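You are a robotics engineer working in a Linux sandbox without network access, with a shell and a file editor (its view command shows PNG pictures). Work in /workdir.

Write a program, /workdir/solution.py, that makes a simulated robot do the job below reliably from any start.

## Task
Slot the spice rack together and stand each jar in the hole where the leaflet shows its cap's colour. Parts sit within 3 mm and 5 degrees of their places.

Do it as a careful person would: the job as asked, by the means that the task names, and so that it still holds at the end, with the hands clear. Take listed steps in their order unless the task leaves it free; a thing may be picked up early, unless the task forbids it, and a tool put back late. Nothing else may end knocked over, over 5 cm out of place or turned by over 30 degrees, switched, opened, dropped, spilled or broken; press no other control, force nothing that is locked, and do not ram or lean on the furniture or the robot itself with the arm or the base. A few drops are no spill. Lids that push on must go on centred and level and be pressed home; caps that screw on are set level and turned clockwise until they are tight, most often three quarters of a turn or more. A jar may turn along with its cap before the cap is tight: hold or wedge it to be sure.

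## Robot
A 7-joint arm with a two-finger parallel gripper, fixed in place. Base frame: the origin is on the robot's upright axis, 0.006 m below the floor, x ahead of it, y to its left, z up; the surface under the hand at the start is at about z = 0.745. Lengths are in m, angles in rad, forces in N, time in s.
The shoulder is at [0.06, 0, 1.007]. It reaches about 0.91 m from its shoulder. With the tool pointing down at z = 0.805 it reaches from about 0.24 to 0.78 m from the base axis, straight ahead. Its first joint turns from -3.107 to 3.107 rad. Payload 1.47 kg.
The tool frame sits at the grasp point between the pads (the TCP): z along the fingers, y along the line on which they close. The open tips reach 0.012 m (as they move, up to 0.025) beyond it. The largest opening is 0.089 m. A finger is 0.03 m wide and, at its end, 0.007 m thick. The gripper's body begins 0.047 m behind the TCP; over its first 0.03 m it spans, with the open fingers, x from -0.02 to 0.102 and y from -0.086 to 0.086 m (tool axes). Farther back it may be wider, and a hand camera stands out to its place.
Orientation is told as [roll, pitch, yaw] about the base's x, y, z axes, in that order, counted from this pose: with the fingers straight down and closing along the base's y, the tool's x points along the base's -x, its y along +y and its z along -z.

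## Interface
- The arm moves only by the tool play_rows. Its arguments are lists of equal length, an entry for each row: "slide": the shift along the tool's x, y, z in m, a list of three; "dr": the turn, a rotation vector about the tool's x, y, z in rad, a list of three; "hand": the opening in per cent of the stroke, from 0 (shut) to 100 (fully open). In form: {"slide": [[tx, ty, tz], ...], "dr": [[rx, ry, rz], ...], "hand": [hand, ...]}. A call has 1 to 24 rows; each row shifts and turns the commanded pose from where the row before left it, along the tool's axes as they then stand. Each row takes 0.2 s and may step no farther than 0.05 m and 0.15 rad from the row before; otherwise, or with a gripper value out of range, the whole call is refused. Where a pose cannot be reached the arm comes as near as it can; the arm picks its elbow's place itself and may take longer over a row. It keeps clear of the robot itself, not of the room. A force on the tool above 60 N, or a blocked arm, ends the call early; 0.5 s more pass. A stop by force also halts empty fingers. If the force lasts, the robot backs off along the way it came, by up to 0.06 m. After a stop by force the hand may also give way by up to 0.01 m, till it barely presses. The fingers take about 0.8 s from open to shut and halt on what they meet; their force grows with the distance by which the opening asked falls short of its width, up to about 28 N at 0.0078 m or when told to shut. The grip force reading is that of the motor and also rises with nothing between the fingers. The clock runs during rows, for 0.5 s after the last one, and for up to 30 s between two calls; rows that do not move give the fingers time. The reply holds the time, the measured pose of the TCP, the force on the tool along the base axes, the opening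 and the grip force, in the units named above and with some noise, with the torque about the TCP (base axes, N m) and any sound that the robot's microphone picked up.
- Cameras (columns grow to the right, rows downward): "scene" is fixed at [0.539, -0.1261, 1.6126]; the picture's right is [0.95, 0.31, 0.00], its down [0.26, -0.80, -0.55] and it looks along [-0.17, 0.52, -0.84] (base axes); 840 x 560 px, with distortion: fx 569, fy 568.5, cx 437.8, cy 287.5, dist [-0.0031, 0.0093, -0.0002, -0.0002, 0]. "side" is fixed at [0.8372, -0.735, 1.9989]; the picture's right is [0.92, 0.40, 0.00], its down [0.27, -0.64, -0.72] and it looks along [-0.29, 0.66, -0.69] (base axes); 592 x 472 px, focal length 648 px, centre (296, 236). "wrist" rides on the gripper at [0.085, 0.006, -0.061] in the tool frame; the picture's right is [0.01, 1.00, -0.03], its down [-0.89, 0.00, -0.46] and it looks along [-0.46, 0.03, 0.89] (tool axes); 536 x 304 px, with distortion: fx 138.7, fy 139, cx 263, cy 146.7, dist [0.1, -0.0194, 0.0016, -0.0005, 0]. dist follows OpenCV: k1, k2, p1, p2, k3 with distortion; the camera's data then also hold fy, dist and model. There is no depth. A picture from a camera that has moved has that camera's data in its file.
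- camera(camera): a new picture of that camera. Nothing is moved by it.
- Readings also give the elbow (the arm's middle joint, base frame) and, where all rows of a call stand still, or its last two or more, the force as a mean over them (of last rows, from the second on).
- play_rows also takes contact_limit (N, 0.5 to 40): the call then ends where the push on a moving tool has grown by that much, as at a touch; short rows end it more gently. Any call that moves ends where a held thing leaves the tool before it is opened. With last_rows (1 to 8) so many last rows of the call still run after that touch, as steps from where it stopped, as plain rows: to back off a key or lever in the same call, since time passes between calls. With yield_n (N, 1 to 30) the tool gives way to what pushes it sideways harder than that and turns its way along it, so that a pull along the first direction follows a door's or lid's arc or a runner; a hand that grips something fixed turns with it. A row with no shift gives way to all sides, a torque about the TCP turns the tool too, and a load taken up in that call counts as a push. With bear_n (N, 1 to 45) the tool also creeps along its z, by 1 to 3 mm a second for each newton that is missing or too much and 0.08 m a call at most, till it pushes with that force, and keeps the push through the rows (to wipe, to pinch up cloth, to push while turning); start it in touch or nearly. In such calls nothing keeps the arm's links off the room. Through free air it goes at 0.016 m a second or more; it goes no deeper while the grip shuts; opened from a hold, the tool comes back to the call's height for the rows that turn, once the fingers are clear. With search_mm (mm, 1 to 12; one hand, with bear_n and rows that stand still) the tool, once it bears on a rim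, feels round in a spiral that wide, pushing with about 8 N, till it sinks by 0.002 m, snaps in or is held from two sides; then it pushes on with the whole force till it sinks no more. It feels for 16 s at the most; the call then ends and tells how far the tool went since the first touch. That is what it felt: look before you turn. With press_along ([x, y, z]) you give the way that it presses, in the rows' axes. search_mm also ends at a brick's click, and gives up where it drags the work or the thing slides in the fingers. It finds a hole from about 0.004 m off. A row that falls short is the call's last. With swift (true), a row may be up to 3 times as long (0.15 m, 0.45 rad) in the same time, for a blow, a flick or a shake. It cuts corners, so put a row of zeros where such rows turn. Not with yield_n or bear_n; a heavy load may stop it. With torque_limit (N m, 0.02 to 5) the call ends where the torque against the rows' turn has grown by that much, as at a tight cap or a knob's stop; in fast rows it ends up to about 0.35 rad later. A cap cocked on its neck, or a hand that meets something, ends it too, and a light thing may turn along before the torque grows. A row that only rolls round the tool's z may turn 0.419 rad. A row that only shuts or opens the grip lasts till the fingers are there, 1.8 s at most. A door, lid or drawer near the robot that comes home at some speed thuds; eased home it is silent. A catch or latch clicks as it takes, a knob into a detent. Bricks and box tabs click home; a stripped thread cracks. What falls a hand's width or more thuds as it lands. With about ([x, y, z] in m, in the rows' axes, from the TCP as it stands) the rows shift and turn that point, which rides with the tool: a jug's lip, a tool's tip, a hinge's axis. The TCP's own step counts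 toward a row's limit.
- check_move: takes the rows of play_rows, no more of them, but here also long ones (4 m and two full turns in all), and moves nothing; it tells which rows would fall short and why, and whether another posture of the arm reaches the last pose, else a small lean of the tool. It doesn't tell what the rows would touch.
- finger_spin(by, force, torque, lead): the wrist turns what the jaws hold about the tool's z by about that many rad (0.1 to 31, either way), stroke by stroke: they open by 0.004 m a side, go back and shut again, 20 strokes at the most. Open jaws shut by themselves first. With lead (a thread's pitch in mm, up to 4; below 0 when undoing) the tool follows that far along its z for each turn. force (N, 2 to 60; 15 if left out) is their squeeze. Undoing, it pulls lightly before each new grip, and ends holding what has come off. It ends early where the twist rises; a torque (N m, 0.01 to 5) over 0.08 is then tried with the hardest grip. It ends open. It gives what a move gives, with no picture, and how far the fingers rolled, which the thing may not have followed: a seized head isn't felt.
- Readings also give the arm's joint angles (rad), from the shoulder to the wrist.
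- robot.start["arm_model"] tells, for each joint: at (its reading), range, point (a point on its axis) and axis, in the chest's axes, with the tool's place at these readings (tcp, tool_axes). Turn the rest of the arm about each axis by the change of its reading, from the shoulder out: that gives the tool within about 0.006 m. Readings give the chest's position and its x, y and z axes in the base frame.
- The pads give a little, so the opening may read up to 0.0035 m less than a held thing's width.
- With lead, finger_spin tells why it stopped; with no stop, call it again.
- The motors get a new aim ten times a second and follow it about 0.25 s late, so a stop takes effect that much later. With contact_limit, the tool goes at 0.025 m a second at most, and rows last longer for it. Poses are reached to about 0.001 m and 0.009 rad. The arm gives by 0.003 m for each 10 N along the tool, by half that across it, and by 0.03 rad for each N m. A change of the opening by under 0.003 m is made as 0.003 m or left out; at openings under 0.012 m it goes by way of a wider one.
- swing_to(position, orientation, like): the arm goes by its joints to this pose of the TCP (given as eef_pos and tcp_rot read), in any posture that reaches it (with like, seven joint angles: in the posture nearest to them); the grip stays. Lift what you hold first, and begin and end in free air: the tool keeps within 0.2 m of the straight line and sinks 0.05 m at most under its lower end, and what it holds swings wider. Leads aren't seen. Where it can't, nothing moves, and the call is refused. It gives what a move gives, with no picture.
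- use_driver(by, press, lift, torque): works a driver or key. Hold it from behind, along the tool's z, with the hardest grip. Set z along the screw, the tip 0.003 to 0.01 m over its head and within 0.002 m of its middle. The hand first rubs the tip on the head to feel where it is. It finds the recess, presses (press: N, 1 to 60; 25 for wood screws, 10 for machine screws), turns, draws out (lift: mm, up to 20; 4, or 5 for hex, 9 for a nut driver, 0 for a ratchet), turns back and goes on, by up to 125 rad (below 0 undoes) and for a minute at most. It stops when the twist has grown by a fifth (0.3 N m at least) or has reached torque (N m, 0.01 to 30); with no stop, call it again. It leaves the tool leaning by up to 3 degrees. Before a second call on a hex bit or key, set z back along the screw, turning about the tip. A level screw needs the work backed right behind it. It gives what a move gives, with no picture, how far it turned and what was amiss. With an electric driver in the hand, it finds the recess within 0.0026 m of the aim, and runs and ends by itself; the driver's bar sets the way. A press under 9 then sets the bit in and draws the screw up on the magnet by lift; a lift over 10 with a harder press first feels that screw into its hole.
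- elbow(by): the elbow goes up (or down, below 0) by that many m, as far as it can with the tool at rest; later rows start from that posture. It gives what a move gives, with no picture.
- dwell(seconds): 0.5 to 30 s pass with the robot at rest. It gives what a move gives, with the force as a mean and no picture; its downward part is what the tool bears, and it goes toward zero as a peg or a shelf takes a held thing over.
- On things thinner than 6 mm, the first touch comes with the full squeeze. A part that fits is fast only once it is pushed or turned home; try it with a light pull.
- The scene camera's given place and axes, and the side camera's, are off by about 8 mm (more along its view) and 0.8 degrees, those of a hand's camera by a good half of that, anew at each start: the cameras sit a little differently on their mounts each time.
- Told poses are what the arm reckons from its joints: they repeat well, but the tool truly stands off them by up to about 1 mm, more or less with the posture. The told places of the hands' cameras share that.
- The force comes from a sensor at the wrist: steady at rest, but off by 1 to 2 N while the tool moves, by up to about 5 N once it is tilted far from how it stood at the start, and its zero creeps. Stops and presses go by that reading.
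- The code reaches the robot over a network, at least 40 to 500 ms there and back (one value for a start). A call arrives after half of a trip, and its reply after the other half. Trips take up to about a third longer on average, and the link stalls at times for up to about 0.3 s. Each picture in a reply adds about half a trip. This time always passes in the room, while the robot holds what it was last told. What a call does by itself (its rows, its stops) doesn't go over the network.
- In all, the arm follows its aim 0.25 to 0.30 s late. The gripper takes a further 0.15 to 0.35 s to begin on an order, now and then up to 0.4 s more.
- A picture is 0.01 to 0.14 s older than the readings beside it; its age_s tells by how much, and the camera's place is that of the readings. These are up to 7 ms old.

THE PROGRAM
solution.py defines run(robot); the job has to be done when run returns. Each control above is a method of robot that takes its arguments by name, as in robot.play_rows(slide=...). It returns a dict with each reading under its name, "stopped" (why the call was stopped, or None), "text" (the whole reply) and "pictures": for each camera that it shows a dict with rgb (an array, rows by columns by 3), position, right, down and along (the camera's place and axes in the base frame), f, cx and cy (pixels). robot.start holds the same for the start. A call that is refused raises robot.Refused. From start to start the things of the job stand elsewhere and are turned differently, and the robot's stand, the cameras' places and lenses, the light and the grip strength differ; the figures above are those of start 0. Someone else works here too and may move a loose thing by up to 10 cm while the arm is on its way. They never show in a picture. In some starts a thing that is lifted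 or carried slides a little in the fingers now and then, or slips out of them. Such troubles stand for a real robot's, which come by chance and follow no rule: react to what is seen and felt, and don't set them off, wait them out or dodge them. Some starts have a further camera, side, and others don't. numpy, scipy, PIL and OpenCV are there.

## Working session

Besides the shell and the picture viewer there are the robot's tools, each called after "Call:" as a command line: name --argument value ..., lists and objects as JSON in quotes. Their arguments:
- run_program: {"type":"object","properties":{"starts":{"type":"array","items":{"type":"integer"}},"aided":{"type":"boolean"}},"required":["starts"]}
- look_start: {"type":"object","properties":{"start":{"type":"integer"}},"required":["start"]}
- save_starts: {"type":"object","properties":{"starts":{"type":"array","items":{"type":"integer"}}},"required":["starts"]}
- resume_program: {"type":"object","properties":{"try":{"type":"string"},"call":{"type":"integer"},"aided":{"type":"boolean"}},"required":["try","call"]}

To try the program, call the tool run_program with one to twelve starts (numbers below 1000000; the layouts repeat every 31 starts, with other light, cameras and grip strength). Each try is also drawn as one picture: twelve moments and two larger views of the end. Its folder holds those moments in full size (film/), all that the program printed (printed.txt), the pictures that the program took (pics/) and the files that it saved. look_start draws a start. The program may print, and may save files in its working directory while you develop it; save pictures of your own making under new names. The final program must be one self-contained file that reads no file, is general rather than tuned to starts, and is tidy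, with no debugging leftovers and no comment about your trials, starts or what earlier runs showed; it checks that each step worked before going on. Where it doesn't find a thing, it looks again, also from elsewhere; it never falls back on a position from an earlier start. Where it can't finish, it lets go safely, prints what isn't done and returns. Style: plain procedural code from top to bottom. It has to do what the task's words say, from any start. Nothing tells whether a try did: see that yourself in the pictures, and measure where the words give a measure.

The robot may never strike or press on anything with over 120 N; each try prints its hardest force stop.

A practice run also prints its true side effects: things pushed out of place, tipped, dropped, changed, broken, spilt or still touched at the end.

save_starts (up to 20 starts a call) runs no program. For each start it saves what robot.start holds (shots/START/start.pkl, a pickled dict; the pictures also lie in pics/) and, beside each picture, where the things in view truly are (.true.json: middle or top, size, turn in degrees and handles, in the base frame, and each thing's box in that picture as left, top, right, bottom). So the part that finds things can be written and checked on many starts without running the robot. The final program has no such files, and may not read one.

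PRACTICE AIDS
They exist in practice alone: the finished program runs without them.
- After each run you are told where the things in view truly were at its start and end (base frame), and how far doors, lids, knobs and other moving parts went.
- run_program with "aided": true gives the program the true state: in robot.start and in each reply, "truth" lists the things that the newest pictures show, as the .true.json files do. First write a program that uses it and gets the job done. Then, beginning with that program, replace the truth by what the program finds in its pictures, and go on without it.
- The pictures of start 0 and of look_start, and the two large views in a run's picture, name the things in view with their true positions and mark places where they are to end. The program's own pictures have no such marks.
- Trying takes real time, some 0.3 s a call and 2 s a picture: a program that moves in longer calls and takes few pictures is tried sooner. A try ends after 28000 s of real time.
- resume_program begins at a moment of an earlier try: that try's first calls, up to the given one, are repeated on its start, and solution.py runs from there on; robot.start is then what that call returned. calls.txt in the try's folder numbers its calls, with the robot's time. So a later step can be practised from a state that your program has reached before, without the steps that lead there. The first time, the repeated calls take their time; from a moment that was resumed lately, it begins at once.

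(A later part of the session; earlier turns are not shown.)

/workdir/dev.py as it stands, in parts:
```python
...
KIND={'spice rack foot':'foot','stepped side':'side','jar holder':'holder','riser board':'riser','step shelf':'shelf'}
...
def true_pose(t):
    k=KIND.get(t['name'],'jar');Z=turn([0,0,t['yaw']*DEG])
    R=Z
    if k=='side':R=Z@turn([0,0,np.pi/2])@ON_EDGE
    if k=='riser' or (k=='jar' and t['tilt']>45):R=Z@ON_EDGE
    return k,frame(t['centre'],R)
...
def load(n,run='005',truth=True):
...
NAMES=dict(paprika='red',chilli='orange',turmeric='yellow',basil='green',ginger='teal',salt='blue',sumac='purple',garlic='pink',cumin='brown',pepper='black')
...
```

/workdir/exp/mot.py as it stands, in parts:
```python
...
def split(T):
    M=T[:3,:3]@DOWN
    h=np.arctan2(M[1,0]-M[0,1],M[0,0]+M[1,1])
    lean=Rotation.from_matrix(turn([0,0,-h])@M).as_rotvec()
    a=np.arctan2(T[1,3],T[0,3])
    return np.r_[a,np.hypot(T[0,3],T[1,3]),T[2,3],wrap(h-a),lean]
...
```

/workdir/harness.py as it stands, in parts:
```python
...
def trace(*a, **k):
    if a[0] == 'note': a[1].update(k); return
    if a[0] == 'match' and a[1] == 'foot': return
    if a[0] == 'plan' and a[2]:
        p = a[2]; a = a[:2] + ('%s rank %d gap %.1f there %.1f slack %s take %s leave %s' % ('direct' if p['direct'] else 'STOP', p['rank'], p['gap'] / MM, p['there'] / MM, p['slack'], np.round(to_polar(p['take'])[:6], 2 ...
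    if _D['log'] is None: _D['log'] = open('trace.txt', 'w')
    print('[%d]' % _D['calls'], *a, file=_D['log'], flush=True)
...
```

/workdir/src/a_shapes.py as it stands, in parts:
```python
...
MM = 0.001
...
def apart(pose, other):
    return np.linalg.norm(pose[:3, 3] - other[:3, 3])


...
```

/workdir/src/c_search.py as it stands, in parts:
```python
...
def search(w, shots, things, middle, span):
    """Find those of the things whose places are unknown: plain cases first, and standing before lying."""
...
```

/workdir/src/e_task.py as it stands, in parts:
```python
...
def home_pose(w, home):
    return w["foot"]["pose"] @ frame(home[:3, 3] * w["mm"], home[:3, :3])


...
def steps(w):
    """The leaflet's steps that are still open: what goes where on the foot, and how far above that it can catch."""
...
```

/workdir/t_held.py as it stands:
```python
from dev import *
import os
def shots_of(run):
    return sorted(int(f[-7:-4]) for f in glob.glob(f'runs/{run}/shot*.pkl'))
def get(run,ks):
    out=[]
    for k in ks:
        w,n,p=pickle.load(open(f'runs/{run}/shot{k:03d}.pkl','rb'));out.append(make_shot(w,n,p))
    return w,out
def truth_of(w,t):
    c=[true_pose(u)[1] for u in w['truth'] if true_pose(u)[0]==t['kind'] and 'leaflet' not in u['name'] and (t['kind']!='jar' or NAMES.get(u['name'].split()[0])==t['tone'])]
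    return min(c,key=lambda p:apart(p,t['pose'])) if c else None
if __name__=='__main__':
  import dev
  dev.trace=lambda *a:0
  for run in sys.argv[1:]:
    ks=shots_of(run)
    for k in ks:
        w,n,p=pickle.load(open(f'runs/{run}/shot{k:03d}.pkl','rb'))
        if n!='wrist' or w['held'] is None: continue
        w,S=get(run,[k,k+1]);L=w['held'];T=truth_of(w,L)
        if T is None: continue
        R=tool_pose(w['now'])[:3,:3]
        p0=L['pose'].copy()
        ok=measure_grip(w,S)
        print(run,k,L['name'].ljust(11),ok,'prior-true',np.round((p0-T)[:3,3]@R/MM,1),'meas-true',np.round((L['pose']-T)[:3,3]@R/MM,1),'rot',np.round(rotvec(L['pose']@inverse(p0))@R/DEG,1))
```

```bash
cd /workdir && cat > summ.py <<'EOF'
"""summ.py RUNPREFIX : compact summary of traces, and the end state against the truth of the last shots"""
import re
from t_held import *
for d in sorted(glob.glob('runs/%s*'%sys.argv[1]),key=lambda d:int(d.split('start')[1])):
    if not os.path.exists(d+'/trace.txt'): print(d,'no trace');continue
    L=open(d+'/trace.txt').read().split('\n');pk=[];ev=[]
    for l in L:
        if 'STEP' in l: pk.append(0)
        if 'peck False' in l: pk[-1]+=1
        if re.search('SETBACK|STOP|FORCE|REFUSED|CRASH|SOUND|Error',l) or ('survey' in l and '] []' not in l): ev.append('   s%d '%len(pk)+l[:130])
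    run=d.split('/')[1];ks=shots_of(run);T={};w=None
    for k in ks[-5:]:
        w=pickle.load(open(f'{d}/shot{k:03d}.pkl','rb'))[0]
        if w['truth'] and (not T or len(w['truth'])>=len(T)): T=w['truth']
    res=''
    if T and w['order']:
        w=dict(w,mm=T[0]['size'][0]/270,foot=dict(pose=true_pose(T[0])[1]),things=[]);E=[]
        for name,home,_ in steps(w):
            c=[true_pose(u)[1] for u in T if (KIND.get(u['name']) or NAMES.get(u['name'].split()[0],'')+' jar')==name]
            if c: E.append((min(apart(p,home_pose(w,home)) for p in c)/MM,name))
        res='scale %.2f worst %.1f %s of %d'%(w['mm']/MM,*max(E),len(E))
    print(run,res,'pecks',pk,[l for l in L if 'END' in l])
    for e in ev[:int(sys.argv[2]) if sys.argv[2:] else 12]: print(e)
EOF
python3 summ.py 012; grep -A1 ' elbow' runs/012_start3/trace.txt | head -8; tail -34 runs/012_start3/trace.txt | head -14
```

```text
012_start3 scale 1.07 worst 2.1 brown jar of 15 pecks [0, 0, 0, 0, 0, 0, 0, 0, 0, 0, 0, 0, 0, 0, 0, 25] ['[435] END real 987 cpu 105']
012_start6 scale 0.93 worst 2.3 teal jar of 15 pecks [0, 1, 0, 0, 0, 0, 0, 0, 0, 0, 0, 0, 0, 0, 0, 0] ['[392] END real 967 cpu 132']
   s7 [179] plan green jar STOP rank 11 gap 7.5 there 11.5 slack 0.02 take [ 0.69  0.35  0.78  0.12  0.   -0.  ] leave [ 1.43  0.63  0.7
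[19] elbow [1.321, 0.492, -0.681, 1.546, 0.323, 1.22, 1.979]
[20]   now [1.194, 0.45, -0.508, 1.55, 0.23, 1.203, 2.035]
--
[216] elbow [1.199, 0.761, -0.867, 1.566, 0.332, 0.869, 0.894]
[217]   now [0.873, 0.604, -0.417, 1.573, -0.099, 0.84, 1.152]
[423] sits black jar [-0.8  1.  -1.1] [0.3 0.2 0. ]
[433] refit foot 1.25 [460, 564, 623, 13, 76, 128, 245] [0.  0.3 0.1] [-0.   0.   0.1]
[433] refit holder 1.56 [526] [-0.5 -1.1 -0. ] [ 0.8  0.1 -0. ]
[433] sits holder [-0.5 -1.1 -0. ] [ 0.8  0.1 -0. ]
[433] refit holder 1.64 [612] [0.3 0.1 0.2] [-0.3  0.2  0.1]
[433] sits holder [0.3 0.1 0.2] [-0.3  0.2  0.1]
[433] refit riser 1.01 [20] [0.3 0.  0.3] [-0.2  0.3 -0. ]
[433] sits riser [ 0.3 -0.3  0. ] [-0.2  0.   0.3]
[433] refit side 1.36 [76] [ 0.3  0.9 -0.6] [-0.5  0.2 -0.2]
[433] sits side [-0.5  0.4  0.9] [-0.2  0.2  0.2]
[433] refit side 1.87 [128] [ 0.2 -0.1 -0.3] [ 0.1  0.3 -0.7]
[433] sits side [ 0.5  0.3 -0.1] [-0.7  0.1  0.3]
[433] refit shelf 0.57 [253] [-0.1 -1.4 -0.7] [ 0.5 -0.4 -0.3]
[433] refit red jar 2.09 [160] [-0.3 -0.1  0.2] [-1.  0.  0.]
```

Call:
run_program --starts '[0,1,4,5,7,8,9,10,11,14,15]' --aided true

```text
start 0: the program ran to its end; ended at 3300 s after 1964 calls; force stops 0; side effects: none; picture: runs/013_start0/film.png
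truly, at the start (base frame, m): spice rack foot middle [0.363, 0.431, 0.754], turned -33.0 degrees; stepped side middle [0.149, 0.483, 0.802], turned 140.0 degrees; jar holder middle [0.227, 0.288, 0.763], turned -58.0 degrees; stepped side middle [0.238, 0.589, 0.802], turned 140.0 degrees; jar holder middle [0.151, 0.575, 0.763], turned -137.0 degrees; riser board middle [0.277, 0.354, 0.781], turned 140.0 degrees; step shelf middle [0.09, 0.619, 0.763], turned -133.0 degrees; pepper jar middle [0.512, 0.482, 0.785], turned 39.0 degrees; chilli jar middle [0.467, 0.048, 0.785], turned -75.0 degrees; cumin jar middle [0.447, 0.135, 0.793], turned 73.0 degrees; turmeric jar middle [0.431, 0.24, 0.793], turned -87.0 degrees; ginger jar middle [0.476, 0.211, 0.793], turned 127.0 degrees; paprika jar middle [0.668, 0.288, 0.785], turned -24.0 degrees; garlic jar middle [0.505, 0.327, 0.793], turned -47.0 degrees; salt jar middle [0.396, 0.199, 0.793], turned -2.0 degrees; basil jar middle [0.341, 0.112, 0.785], turned 62.0 degrees
truly, at the end (base frame, m): spice rack foot middle [0.359, 0.427, 0.754], turned -33.0 degrees; stepped side middle [0.265, 0.489, 0.8], turned -33.0 degrees; jar holder middle [0.227, 0.288, 0.763], turned -58.0 degrees; stepped side middle [0.453, 0.365, 0.8], turned -33.0 degrees; jar holder middle [0.155, 0.583, 0.763], turned -138.0 degrees; riser board middle [0.367, 0.44, 0.779], turned 147.0 degrees; step shelf middle [0.09, 0.619, 0.763], turned -133.0 degrees; pepper jar middle [0.512, 0.482, 0.785], turned 39.0 degrees; chilli jar middle [0.467, 0.048, 0.785], turned -75.0 degrees; cumin jar middle [0.447, 0.135, 0.793], turned 73.0 degrees; turmeric jar middle [0.431, 0.24, 0.793], turned -87.0 degrees; ginger jar middle [0.476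, 0.211, 0.793], turned 127.0 degrees; paprika jar middle [0.668, 0.288, 0.785], turned -24.0 degrees; garlic jar middle [0.505, 0.327, 0.793], turned -47.0 degrees; salt jar middle [0.396, 0.199, 0.793], turned -2.0 degrees; basil jar middle [0.341, 0.112, 0.785], turned 62.0 degrees
Looking again: there is no way to take hold of the shelf.
Looking again: the shelf does not go in.
Looking again: the holder is not where it was.
Looking again: the shelf does not go in.
Looking again: the shelf does not go in.
Looking again: there is no way to take hold of the shelf.
Looking again: the shelf does not go in.
Looking again: the shelf does not go in.
Looking again: the holder is not where it was.
Looking again: the shelf does not go in.
Looking again: there is no way to take hold of the shelf.
Looking again: the shelf does not go in.
Looking again: the holder is not where it was.
Looking again: the shelf does not go in.
Looking again: there is no way to take hold of the shelf.
Looking again: the shelf does not go in.
Not done: shelf, holder, holder, black jar, orange jar, brown jar, yellow jar, teal jar, red jar, pink jar, blue jar, green jar, purple jar.

start 1: the program ran to its end; ended at 713 s after 387 calls; force stops 0; side effects: none; picture: runs/013_start1/film.png
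truly, at the start (base frame, m): spice rack foot middle [0.333, 0.508, 0.744], turned -48.0 degrees; stepped side middle [0.092, 0.535, 0.794], turned 133.0 degrees; jar holder middle [0.053, 0.687, 0.754], turned -134.0 degrees; stepped side middle [0.196, 0.633, 0.794], turned 133.0 degrees; jar holder middle [0.178, 0.37, 0.754], turned -48.0 degrees; riser board middle [0.22, 0.405, 0.773], turned 129.0 degrees; step shelf middle [0.108, 0.627, 0.754], turned 50.0 degrees; basil jar middle [0.295, 0.236, 0.784], turned -124.0 degrees; chilli jar middle [0.394, 0.118, 0.776], turned -115.0 degrees; cumin jar middle [0.539, 0.486, 0.776], turned 68.0 degrees; garlic jar middle [0.482, 0.422, 0.784], turned 78.0 degrees; ginger jar middle [0.432, 0.301, 0.784], turned -36.0 degrees; paprika jar middle [0.607, 0.393, 0.776], turned 26.0 degrees; turmeric jar middle [0.385, 0.333, 0.784], turned 66.0 degrees; salt jar middle [0.403, 0.224, 0.784], turned -38.0 degrees; sumac jar middle [0.357, 0.268, 0.784], turned 174.0 degrees
truly, at the end (base frame, m): spice rack foot middle [0.333, 0.509, 0.744], turned -48.0 degrees; stepped side middle [0.411, 0.422, 0.793], turned -48.0 degrees; jar holder middle [0.308, 0.486, 0.783], turned -48.0 degrees; stepped side middle [0.256, 0.595, 0.793], turned -48.0 degrees; jar holder middle [0.359, 0.531, 0.832], turned -48.0 degrees; riser board middle [0.344, 0.519, 0.771], turned 132.0 degrees; step shelf middle [0.359, 0.532, 0.803], turned -48.0 degrees; basil jar middle [0.303, 0.595, 0.847], turned -51.0 degrees; chilli jar middle [0.331, 0.563, 0.847], turned 4.0 degrees; cumin jar middle [0.36, 0.53, 0.847], turned 160.0 degrees; garlic jar middle [0.388, 0.5, 0.847], turned -128.0 degrees; ginger jar middle [0.417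, 0.468, 0.847], turned 96.0 degrees; paprika jar middle [0.251, 0.551, 0.794], turned 65.0 degrees; turmeric jar middle [0.28, 0.519, 0.794], turned 132.0 degrees; salt jar middle [0.309, 0.487, 0.794], turned 68.0 degrees; sumac jar middle [0.338, 0.453, 0.794], turned -125.0 degrees
The shelf does not seem to sit well.
The rack is built and each jar stands in its hole.

start 4: the program ran to its end; ended at 938 s after 424 calls; force stops 0; side effects: none; picture: runs/013_start4/film.png
truly, at the start (base frame, m): spice rack foot middle [0.51, 0.034, 0.742], turned -81.0 degrees; stepped side middle [0.359, 0.236, 0.793], turned 94.0 degrees; jar holder middle [0.423, 0.377, 0.752], turned -175.0 degrees; stepped side middle [0.504, 0.245, 0.793], turned 94.0 degrees; jar holder middle [0.428, 0.299, 0.752], turned -169.0 degrees; riser board middle [0.414, 0.049, 0.771], turned 98.0 degrees; step shelf middle [0.334, 0.044, 0.752], turned -88.0 degrees; garlic jar middle [0.344, -0.167, 0.782], turned -74.0 degrees; chilli jar middle [0.323, -0.278, 0.774], turned -141.0 degrees; cumin jar middle [0.447, -0.291, 0.774], turned 6.0 degrees; pepper jar middle [0.624, -0.29, 0.774], turned 119.0 degrees; ginger jar middle [0.444, -0.154, 0.782], turned -85.0 degrees; paprika jar middle [0.678, -0.031, 0.774], turned 144.0 degrees; basil jar middle [0.569, -0.171, 0.782], turned -45.0 degrees; turmeric jar middle [0.589, -0.216, 0.782], turned -108.0 degrees; sumac jar middle [0.481, -0.225, 0.782], turned -21.0 degrees
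truly, at the end (base frame, m): spice rack foot middle [0.513, 0.035, 0.742], turned -81.0 degrees; stepped side middle [0.494, 0.151, 0.791], turned -81.0 degrees; jar holder middle [0.479, 0.029, 0.781], turned -81.0 degrees; stepped side middle [0.531, -0.082, 0.791], turned -81.0 degrees; jar holder middle [0.547, 0.04, 0.831], turned 99.0 degrees; riser board middle [0.528, 0.037, 0.769], turned -81.0 degrees; step shelf middle [0.547, 0.04, 0.802], turned 99.0 degrees; garlic jar middle [0.535, 0.125, 0.846], turned 33.0 degrees; chilli jar middle [0.541, 0.082, 0.846], turned 178.0 degrees; cumin jar middle [0.548, 0.04, 0.846], turned 176.0 degrees; pepper jar middle [0.555, -0.004, 0.846], turned 66.0 degrees; ginger jar middle [0.561, -0.045, 0.846], turned -150.0 degrees; paprika jar middle [0.464, 0.115, 0.792], turned -171.0 degrees; basil jar middle [0.471, 0.073, 0.792], turned -48.0 degrees; turmeric jar middle [0.48, 0.029, 0.792], turned -21.0 degrees; sumac jar middle [0.486, -0.013, 0.792], turned -51.0 degrees
Looking again: the teal jar is not where it was.
Looking again: the brown jar is not where it was.
Looking again: the brown jar is not where it was.
The rack is built and each jar stands in its hole.

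start 5: the program ran to its end; ended at 759 s after 412 calls; force stops 0; side effects: none; picture: runs/013_start5/film.png
truly, at the start (base frame, m): spice rack foot middle [0.514, 0.203, 0.749], turned -98.0 degrees; stepped side middle [0.371, 0.418, 0.799], turned 93.0 degrees; jar holder middle [0.442, 0.481, 0.759], turned -175.0 degrees; stepped side middle [0.513, 0.424, 0.799], turned 93.0 degrees; jar holder middle [0.449, -0.015, 0.759], turned 175.0 degrees; riser board middle [0.45, -0.081, 0.778], turned 3.0 degrees; step shelf middle [0.439, 0.557, 0.759], turned 1.0 degrees; salt jar middle [0.365, 0.185, 0.789], turned 107.0 degrees; chilli jar middle [0.324, 0.24, 0.789], turned 156.0 degrees; cumin jar middle [0.716, -0.01, 0.781], turned -149.0 degrees; pepper jar middle [0.637, 0.003, 0.781], turned 47.0 degrees; ginger jar middle [0.37, 0.123, 0.789], turned -21.0 degrees; paprika jar middle [0.649, 0.256, 0.781], turned 46.0 degrees; sumac jar middle [0.286, 0.033, 0.781], turned 163.0 degrees; basil jar middle [0.275, -0.103, 0.781], turned 173.0 degrees; garlic jar middle [0.383, 0.243, 0.789], turned 45.0 degrees
truly, at the end (base frame, m): spice rack foot middle [0.518, 0.204, 0.749], turned -98.0 degrees; stepped side middle [0.503, 0.089, 0.797], turned -98.0 degrees; jar holder middle [0.485, 0.209, 0.787], turned -98.0 degrees; stepped side middle [0.534, 0.32, 0.797], turned -98.0 degrees; jar holder middle [0.553, 0.2, 0.837], turned -98.0 degrees; riser board middle [0.533, 0.203, 0.776], turned 82.0 degrees; step shelf middle [0.553, 0.199, 0.808], turned -98.0 degrees; salt jar middle [0.564, 0.285, 0.852], turned 99.0 degrees; chilli jar middle [0.559, 0.242, 0.852], turned -162.0 degrees; cumin jar middle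 [0.554, 0.201, 0.852], turned -65.0 degrees; pepper jar middle [0.549, 0.157, 0.852], turned 131.0 degrees; ginger jar middle [0.543, 0.115, 0.852], turned 43.0 degrees; paprika jar middle [0.497, 0.294, 0.798], turned 51.0 degrees; sumac jar middle [0.491, 0.252, 0.798], turned -51.0 degrees; basil jar middle [0.486, 0.21, 0.798], turned 158.0 degrees; garlic jar middle [0.479, 0.168, 0.798], turned 65.0 degrees
The shelf does not seem to sit well.
The rack is built and each jar stands in its hole.

start 7: the program ran to its end; ended at 1381 s after 626 calls; force stops 2, the hardest at 60 N; side effects: pressed on table shelves with the arm or base; picture: runs/013_start7/film.png
truly, at the start (base frame, m): spice rack foot middle [0.262, 0.476, 0.752], turned -33.0 degrees; stepped side middle [-0.011, 0.481, 0.802], turned 138.0 degrees; jar holder middle [-0.055, 0.623, 0.761], turned -131.0 degrees; stepped side middle [0.101, 0.591, 0.802], turned 141.0 degrees; jar holder middle [0.005, 0.572, 0.761], turned -134.0 degrees; riser board middle [0.203, 0.365, 0.78], turned 137.0 degrees; step shelf middle [0.16, 0.32, 0.761], turned -45.0 degrees; sumac jar middle [0.482, 0.401, 0.792], turned -114.0 degrees; chilli jar middle [0.274, 0.139, 0.784], turned -169.0 degrees; cumin jar middle [0.369, 0.576, 0.784], turned -162.0 degrees; garlic jar middle [0.345, 0.244, 0.792], turned -147.0 degrees; ginger jar middle [0.371, 0.3, 0.792], turned 155.0 degrees; paprika jar middle [0.593, 0.496, 0.784], turned -31.0 degrees; salt jar middle [0.422, 0.362, 0.792], turned 113.0 degrees; pepper jar middle [0.439, 0.256, 0.792], turned -71.0 degrees; basil jar middle [0.333, 0.113, 0.784], turned -50.0 degrees
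truly, at the end (base frame, m): spice rack foot middle [0.263, 0.478, 0.752], turned -33.0 degrees; stepped side middle [0.361, 0.414, 0.8], turned -33.0 degrees; jar holder middle [0.244, 0.449, 0.79], turned -33.0 degrees; stepped side middle [0.165, 0.542, 0.8], turned -33.0 degrees; jar holder middle [0.282, 0.507, 0.84], turned 147.0 degrees; riser board middle [0.271, 0.491, 0.778], turned 147.0 degrees; step shelf middle [0.282, 0.508, 0.811], turned -33.0 degrees; sumac jar middle [0.21, 0.553, 0.855], turned -92.0 degrees; chilli jar middle [0.246, 0.529, 0.855], turned -45.0 degrees; cumin jar middle [0.282, 0.505, 0.855], turned 116.0 degrees; garlic jar middle [0.318, 0.483, 0.855], turned -154.0 degrees; ginger jar middle [0.354, 0.459, 0.855], turned 81.0 degrees; paprika jar middle [0.172, 0.498, 0.801], turned 14.0 degrees; salt jar middle [0.208, 0.473, 0.801], turned -160.0 degrees; pepper jar middle [0.243, 0.451, 0.801], turned 47.0 degrees; basil jar middle [0.279, 0.426, 0.801], turned -34.0 degrees
not where it was.
Trying again: the arm did not get where it was sent (stopped in row 16: the arm was blocked; the commanded pose is now the measured one).
Trying again: the arm did not get where it was sent (stopped in row 16: the arm was blocked; the commanded pose is now the measured one).
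Trying again: the arm did not get where it was sent (stopped in row 16: the arm was blocked (hand on something outside); the commanded pose is now the measured one).
Looking again: the brown jar is not where it was.
Trying again: the arm did not get where it was sent (stopped in row 17: the arm was blocked; the commanded pose is now the measured one).
Trying again: the arm did not get where it was sent (stopped in row 15: the arm was blocked; the commanded pose is now the measured one).
Trying again: the arm did not get where it was sent (stopped in row 16: the arm was blocked; the commanded pose is now the measured one).
Looking again: the arm did not get where it was sent (stopped in row 6: the arm was blocked; the commanded pose is now the measured one).
Trying again: the arm did not get where it was sent (stopped in row 17: the arm was blocked; the commanded pose is now the measured one).
Trying again: the arm did not get where it was sent (stopped in row 16: the arm was blocked; the commanded pose is now the measured one).
Trying again: the arm did not get where it was sent (stopped in row 16: the arm was blocked; the commanded pose is now the measured one).
Looking again: the arm did not get where it was sent (stopped in row 6: the arm was blocked (hand on something outside); the commanded pose is now the measured one).
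Trying again: the arm did not get where it was sent (stopped in row 18: the arm was blocked; the commanded pose is now the measured one).
Trying again: the arm did not get where it was sent (stopped in row 16: the arm was blocked; the commanded pose is now the measured one).
Trying again: the arm did not get where it was sent (stopped in row 16: the arm was blocked (hand on something outside); the commanded pose is now the measured one).
Looking again: the arm did not get where it was sent (stopped in row 10: the arm was blocked (hand on something outside); the commanded pose is now the measured one).
The shelf does not seem to sit well.
Looking again: there is no way to take hold of the brown jar.
Looking again: there is no way to take hold of the brown jar.
The shelf does not seem to sit well.
The rack is built and each jar stands in its hole.

start 8: the program ran to its end; ended at 990 s after 540 calls; force stops 0; side effects: none; picture: runs/013_start8/film.png
truly, at the start (base frame, m): spice rack foot middle [0.392, 0.448, 0.745], turned -56.0 degrees; stepped side middle [0.145, 0.489, 0.8], turned 129.0 degrees; jar holder middle [0.112, 0.655, 0.755], turned -135.0 degrees; stepped side middle [0.266, 0.587, 0.8], turned 129.0 degrees; jar holder middle [0.169, 0.591, 0.755], turned -134.0 degrees; riser board middle [0.307, 0.367, 0.776], turned 127.0 degrees; step shelf middle [0.246, 0.322, 0.755], turned 128.0 degrees; basil jar middle [0.397, 0.08, 0.787], turned 69.0 degrees; chilli jar middle [0.441, 0.243, 0.787], turned 15.0 degrees; cumin jar middle [0.635, 0.347, 0.78], turned 89.0 degrees; sumac jar middle [0.454, 0.127, 0.787], turned -162.0 degrees; ginger jar middle [0.531, 0.316, 0.787], turned -94.0 degrees; paprika jar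 middle [0.593, 0.177, 0.78], turned -71.0 degrees; garlic jar middle [0.35, 0.157, 0.787], turned -24.0 degrees; salt jar middle [0.482, 0.287, 0.787], turned 151.0 degrees; turmeric jar middle [0.488, 0.193, 0.787], turned -38.0 degrees
truly, at the end (base frame, m): spice rack foot middle [0.392, 0.449, 0.745], turned -56.0 degrees; stepped side middle [0.464, 0.345, 0.797], turned -56.0 degrees; jar holder middle [0.361, 0.428, 0.787], turned 125.0 degrees; stepped side middle [0.32, 0.554, 0.797], turned -56.0 degrees; jar holder middle [0.423, 0.471, 0.841], turned -55.0 degrees; riser board middle [0.405, 0.459, 0.774], turned 124.0 degrees; step shelf middle [0.423, 0.471, 0.809], turned 124.0 degrees; basil jar middle [0.37, 0.547, 0.857], turned 113.0 degrees; chilli jar middle [0.396, 0.509, 0.857], turned 50.0 degrees; cumin jar middle [0.423, 0.471, 0.857], turned 174.0 degrees; sumac jar middle [0.45, 0.432, 0.857], turned -68.0 degrees; ginger jar middle [0.475, 0.394, 0.857], turned 37.0 degrees; paprika jar middle [0.307, 0.506, 0.799], turned 74.0 degrees; garlic jar middle [0.334, 0.467, 0.799], turned 66.0 degrees; salt jar middle [0.36, 0.429, 0.799], turned -157.0 degrees; turmeric jar middle [0.386, 0.389, 0.799], turned 146.0 degrees
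Looking again: the yellow jar does not go in.
Trying again: the arm did not get where it was sent (out of reach).
Trying again: the arm did not get where it was sent (out of reach).
Trying again: the arm did not get where it was sent (out of reach).
Looking again: the arm did not get where it was sent (out of reach).
Trying again: the arm did not get where it was sent (out of reach).
The shelf does not seem to sit well.
The rack is built and each jar stands in its hole.

start 9: the program ran to its end; ended at 821 s after 379 calls; force stops 0; side effects: none; picture: runs/013_start9/film.png
truly, at the start (base frame, m): spice rack foot middle [0.28, 0.551, 0.752], turned -46.0 degrees; stepped side middle [-0.004, 0.564, 0.804], turned 135.0 degrees; jar holder middle [-0.051, 0.717, 0.762], turned 55.0 degrees; stepped side middle [0.084, 0.671, 0.804], turned 136.0 degrees; jar holder middle [0.006, 0.66, 0.762], turned 53.0 degrees; riser board middle [0.17, 0.436, 0.782], turned 140.0 degrees; step shelf middle [0.124, 0.382, 0.762], turned -35.0 degrees; salt jar middle [0.41, 0.296, 0.793], turned 60.0 degrees; chilli jar middle [0.377, 0.356, 0.793], turned 121.0 degrees; cumin jar middle [0.367, 0.684, 0.785], turned 12.0 degrees; pepper jar middle [0.445, 0.538, 0.785], turned -159.0 degrees; ginger jar middle [0.362, 0.269, 0.793], turned 113.0 degrees; paprika jar middle [0.62, 0.498, 0.785], turned -169.0 degrees; sumac jar middle [0.232, 0.23, 0.785], turned -16.0 degrees; basil jar middle [0.523, 0.311, 0.785], turned 92.0 degrees; garlic jar middle [0.324, 0.199, 0.793], turned 3.0 degrees
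truly, at the end (base frame, m): spice rack foot middle [0.282, 0.555, 0.752], turned -47.0 degrees; stepped side middle [0.363, 0.468, 0.802], turned -47.0 degrees; jar holder middle [0.256, 0.532, 0.792], turned -47.0 degrees; stepped side middle [0.201, 0.642, 0.802], turned -47.0 degrees; jar holder middle [0.307, 0.579, 0.842], turned 133.0 degrees; riser board middle [0.294, 0.566, 0.78], turned 133.0 degrees; step shelf middle [0.308, 0.579, 0.813], turned -47.0 degrees; salt jar middle [0.247, 0.644, 0.857], turned 119.0 degrees; chilli jar middle [0.276, 0.612, 0.857], turned -151.0 degrees; cumin jar middle [0.307, 0.58, 0.857], turned 81.0 degrees; pepper jar middle [0.337, 0.548, 0.857], turned -84.0 degrees; ginger jar middle [0.366, 0.515, 0.857], turned -149.0 degrees; paprika jar middle [0.196, 0.596, 0.803], turned -137.0 degrees; sumac jar middle [0.226, 0.565, 0.803], turned 43.0 degrees; basil jar middle [0.256, 0.532, 0.803], turned 159.0 degrees; garlic jar middle [0.286, 0.5, 0.803], turned 72.0 degrees
The shelf does not seem to sit well.
The rack is built and each jar stands in its hole.

start 10: the program ran to its end; ended at 889 s after 432 calls; force stops 0; side effects: none; picture: runs/013_start10/film.png
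truly, at the start (base frame, m): spice rack foot middle [0.414, 0.425, 0.758], turned -50.0 degrees; stepped side middle [0.163, 0.45, 0.811], turned 133.0 degrees; jar holder middle [0.262, 0.281, 0.768], turned 132.0 degrees; stepped side middle [0.273, 0.553, 0.811], turned 133.0 degrees; jar holder middle [0.175, 0.544, 0.768], turned -139.0 degrees; riser board middle [0.324, 0.331, 0.788], turned 128.0 degrees; step shelf middle [0.115, 0.611, 0.768], turned -138.0 degrees; sumac jar middle [0.713, 0.297, 0.768], turned -58.0 degrees; chilli jar middle [0.512, 0.053, 0.792], turned 82.0 degrees; cumin jar middle [0.492, 0.541, 0.792], turned 96.0 degrees; garlic jar middle [0.476, 0.136, 0.799], turned 35.0 degrees; ginger jar middle [0.496, 0.245, 0.799], turned 162.0 degrees; paprika jar middle [0.754, 0.416, 0.792], turned -144.0 degrees; salt jar middle [0.515, 0.173, 0.799], turned 12.0 degrees; pepper jar middle [0.558, 0.48, 0.792], turned 96.0 degrees; basil jar middle [0.603, 0.143, 0.792], turned -113.0 degrees
truly, at the end (base frame, m): spice rack foot middle [0.415, 0.426, 0.758], turned -50.0 degrees; stepped side middle [0.494, 0.332, 0.809], turned -50.0 degrees; jar holder middle [0.443, 0.449, 0.851], turned 130.0 degrees; stepped side middle [0.337, 0.521, 0.809], turned -50.0 degrees; jar holder middle [0.388, 0.403, 0.799], turned -50.0 degrees; riser board middle [0.427, 0.437, 0.786], turned 130.0 degrees; step shelf middle [0.443, 0.45, 0.821], turned -50.0 degrees; sumac jar middle [0.386, 0.519, 0.866], turned -9.0 degrees; chilli jar middle [0.414, 0.484, 0.866], turned -166.0 degrees; cumin jar middle [0.444, 0.45, 0.866], turned 174.0 degrees; garlic jar middle [0.472, 0.415, 0.866], turned 137.0 degrees; ginger jar middle [0.501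, 0.379, 0.866], turned 97.0 degrees; paprika jar middle [0.33, 0.473, 0.81], turned -153.0 degrees; salt jar middle [0.359, 0.438, 0.81], turned 153.0 degrees; pepper jar middle [0.388, 0.404, 0.81], turned 82.0 degrees; basil jar middle [0.417, 0.369, 0.81], turned 33.0 degrees
The shelf does not seem to sit well.
The rack is built and each jar stands in its hole.

start 11: the program ran to its end; ended at 828 s after 406 calls; force stops 0; side effects: none; picture: runs/013_start11/film.png
truly, at the start (base frame, m): spice rack foot middle [0.348, 0.422, 0.744], turned -43.0 degrees; stepped side middle [0.116, 0.43, 0.797], turned 137.0 degrees; jar holder middle [0.242, 0.248, 0.754], turned 148.0 degrees; stepped side middle [0.218, 0.54, 0.797], turned 137.0 degrees; jar holder middle [0.122, 0.527, 0.754], turned 43.0 degrees; riser board middle [0.286, 0.304, 0.774], turned 143.0 degrees; step shelf middle [0.065, 0.581, 0.754], turned -141.0 degrees; basil jar middle [0.519, 0.31, 0.785], turned 18.0 degrees; chilli jar middle [0.481, 0.051, 0.778], turned 139.0 degrees; cumin jar middle [0.398, 0.55, 0.778], turned 31.0 degrees; salt jar middle [0.409, 0.109, 0.785], turned -139.0 degrees; ginger jar middle [0.46, 0.151, 0.785], turned 175.0 degrees; paprika jar middle [0.623, 0.236, 0.778], turned 89.0 degrees; turmeric jar middle [0.446, 0.223, 0.785], turned 52.0 degrees; sumac jar middle [0.559, 0.481, 0.778], turned -174.0 degrees; garlic jar middle [0.51, 0.21, 0.785], turned 81.0 degrees
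truly, at the end (base frame, m): spice rack foot middle [0.349, 0.424, 0.744], turned -43.0 degrees; stepped side middle [0.439, 0.341, 0.795], turned -43.0 degrees; jar holder middle [0.374, 0.45, 0.836], turned -43.0 degrees; stepped side middle [0.26, 0.507, 0.795], turned -43.0 degrees; jar holder middle [0.325, 0.398, 0.784], turned 137.0 degrees; riser board middle [0.36, 0.436, 0.772], turned -43.0 degrees; step shelf middle [0.374, 0.451, 0.806], turned 137.0 degrees; basil jar middle [0.308, 0.512, 0.852], turned 96.0 degrees; chilli jar middle [0.342, 0.481, 0.852], turned -93.0 degrees; cumin jar middle [0.374, 0.451, 0.852], turned 121.0 degrees; salt jar middle [0.407, 0.42, 0.852], turned 165.0 degrees; ginger jar middle [0.44, 0.389, 0.852], turned 114.0 degrees; paprika jar middle [0.258, 0.459, 0.796], turned -101.0 degrees; turmeric jar middle [0.291, 0.429, 0.796], turned -165.0 degrees; sumac jar middle [0.326, 0.399, 0.796], turned -145.0 degrees; garlic jar middle [0.359, 0.368, 0.796], turned -130.0 degrees
The shelf does not seem to sit well.
The rack is built and each jar stands in its hole.

start 14: the program ran to its end; ended at 769 s after 394 calls; force stops 0; side effects: none; picture: runs/013_start14/film.png
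truly, at the start (base frame, m): spice rack foot middle [0.32, 0.459, 0.748], turned -46.0 degrees; stepped side middle [0.095, 0.49, 0.799], turned 141.0 degrees; jar holder middle [0.03, 0.635, 0.758], turned 44.0 degrees; stepped side middle [0.188, 0.603, 0.799], turned 141.0 degrees; jar holder middle [0.098, 0.587, 0.758], turned -130.0 degrees; riser board middle [0.235, 0.356, 0.777], turned 145.0 degrees; step shelf middle [0.196, 0.306, 0.758], turned 135.0 degrees; basil jar middle [0.397, 0.186, 0.789], turned 79.0 degrees; chilli jar middle [0.501, 0.249, 0.789], turned -150.0 degrees; cumin jar middle [0.436, 0.114, 0.781], turned 32.0 degrees; sumac jar middle [0.4, 0.25, 0.789], turned 142.0 degrees; ginger jar middle [0.423, 0.302, 0.789], turned 43.0 degrees; paprika jar middle [0.365, 0.59, 0.781], turned -167.0 degrees; garlic jar middle [0.47, 0.347, 0.789], turned -115.0 degrees; salt jar middle [0.443, 0.201, 0.789], turned 8.0 degrees; turmeric jar middle [0.309, 0.162, 0.789], turned 133.0 degrees
truly, at the end (base frame, m): spice rack foot middle [0.324, 0.463, 0.748], turned -47.0 degrees; stepped side middle [0.405, 0.377, 0.797], turned -47.0 degrees; jar holder middle [0.299, 0.439, 0.787], turned -47.0 degrees; stepped side middle [0.243, 0.549, 0.797], turned -47.0 degrees; jar holder middle [0.35, 0.487, 0.837], turned -47.0 degrees; riser board middle [0.335, 0.473, 0.775], turned 133.0 degrees; step shelf middle [0.349, 0.487, 0.808], turned 133.0 degrees; basil jar middle [0.29, 0.551, 0.852], turned 158.0 degrees; chilli jar middle [0.321, 0.518, 0.852], turned -41.0 degrees; cumin jar middle [0.351, 0.486, 0.852], turned 149.0 degrees; sumac jar middle [0.381, 0.454, 0.852], turned -167.0 degrees; ginger jar middle [0.409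, 0.423, 0.852], turned 140.0 degrees; paprika jar middle [0.238, 0.503, 0.798], turned 21.0 degrees; garlic jar middle [0.27, 0.471, 0.798], turned -25.0 degrees; salt jar middle [0.3, 0.439, 0.798], turned 88.0 degrees; turmeric jar middle [0.329, 0.408, 0.798], turned -138.0 degrees
The shelf does not seem to sit well.
The rack is built and each jar stands in its hole.

start 15: the program ran to its end; ended at 554 s after 247 calls; force stops 0; side effects: none; picture: runs/013_start15/film.png
truly, at the start (base frame, m): spice rack foot middle [0.497, 0.167, 0.749], turned -86.0 degrees; stepped side middle [0.317, 0.335, 0.806], turned 94.0 degrees; jar holder middle [0.282, 0.146, 0.76], turned 105.0 degrees; stepped side middle [0.478, 0.345, 0.806], turned 94.0 degrees; jar holder middle [0.396, 0.406, 0.76], turned -176.0 degrees; riser board middle [0.371, 0.134, 0.782], turned 99.0 degrees; step shelf middle [0.389, 0.49, 0.76], turned 6.0 degrees; sumac jar middle [0.639, 0.124, 0.786], turned 57.0 degrees; chilli jar middle [0.594, -0.093, 0.793], turned -75.0 degrees; cumin jar middle [0.755, -0.083, 0.786], turned 55.0 degrees; garlic jar middle [0.462, -0.049, 0.793], turned -2.0 degrees; ginger jar middle [0.408, -0.103, 0.793], turned -107.0 degrees; paprika jar middle [0.382, -0.029, 0.793], turned -109.0 degrees; salt jar middle [0.461, -0.103, 0.793], turned 14.0 degrees; pepper jar middle [0.521, -0.159, 0.786], turned 92.0 degrees; basil jar middle [0.319, -0.192, 0.786], turned -59.0 degrees
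truly, at the end (base frame, m): spice rack foot middle [0.501, 0.169, 0.749], turned -87.0 degrees; stepped side middle [0.509, 0.038, 0.804], turned -87.0 degrees; jar holder middle [0.54, 0.171, 0.849], turned 93.0 degrees; stepped side middle [0.493, 0.3, 0.804], turned -87.0 degrees; jar holder middle [0.462, 0.167, 0.793], turned -87.0 degrees; riser board middle [0.518, 0.17, 0.779], turned 93.0 degrees; step shelf middle [0.539, 0.172, 0.816], turned 93.0 degrees; sumac jar middle [0.534, 0.268, 0.865], turned 73.0 degrees; chilli jar middle [0.537, 0.22, 0.865], turned 14.0 degrees; cumin jar middle [0.675, -0.057, 0.786], turned 54.0 degrees; garlic jar middle [0.462, -0.049, 0.793], turned -2.0 degrees; ginger jar middle [0.408, -0.103, 0.793], turned -107.0 degrees; paprika jar middle [0.382, -0.029, 0.793], turned -109.0 degrees; salt jar middle [0.461, -0.103, 0.793], turned 14.0 degrees; pepper jar middle [0.521, -0.159, 0.786], turned 92.0 degrees; basil jar middle [0.319, -0.192, 0.786], turned -59.0 degrees
Looking again: the arm did not get where it was sent (stopped in row 8: the arm was blocked (hand on something outside); the commanded pose is now the measured one).
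Trying again: the arm did not get where it was sent (stopped in row 4: the arm was blocked; the commanded pose is now the measured one).
Trying again: the arm did not get where it was sent (stopped in row 2: the arm was blocked (hand on something outside); the commanded pose is now the measured one).
Trying again: the arm did not get where it was sent (stopped in row 3: the arm was blocked; the commanded pose is now the measured one).
Trying again: the arm did not get where it was sent (stopped in row 3: the arm was blocked (hand on something outside); the commanded pose is now the measured one).
Trying again: the arm did not get where it was sent (stopped in row 6: the arm was blocked; the commanded pose is now the measured one).
Trying again: the arm did not get where it was sent (stopped in row 2: the arm was blocked; the commanded pose is now the measured one).
Trying again: the arm did not get where it was sent (stopped in row 2: the arm was blocked; the commanded pose is now the measured one).
Trying again: the arm did not get where it was sent (stopped in row 3: the arm was blocked; the commanded pose is now the measured one).
Trying again: the arm did not get where it was sent (stopped in row 2: the arm was blocked; the commanded pose is now the measured one).
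Trying again: the arm did not get where it was sent (stopped in row 5: the arm was blocked (hand on something outside); the commanded pose is now the measured one).
Trying again: the arm did not get where it was sent (stopped in row 2: the arm was blocked (hand on something outside); the commanded pose is now the measured one).
Trying again: the arm did not get where it was sent (stopped in row 2: the arm was blocked; the commanded pose is now the measured one).
Not done: brown jar, pink jar, teal jar, red jar, blue jar, black jar, green jar, yellow jar.
```

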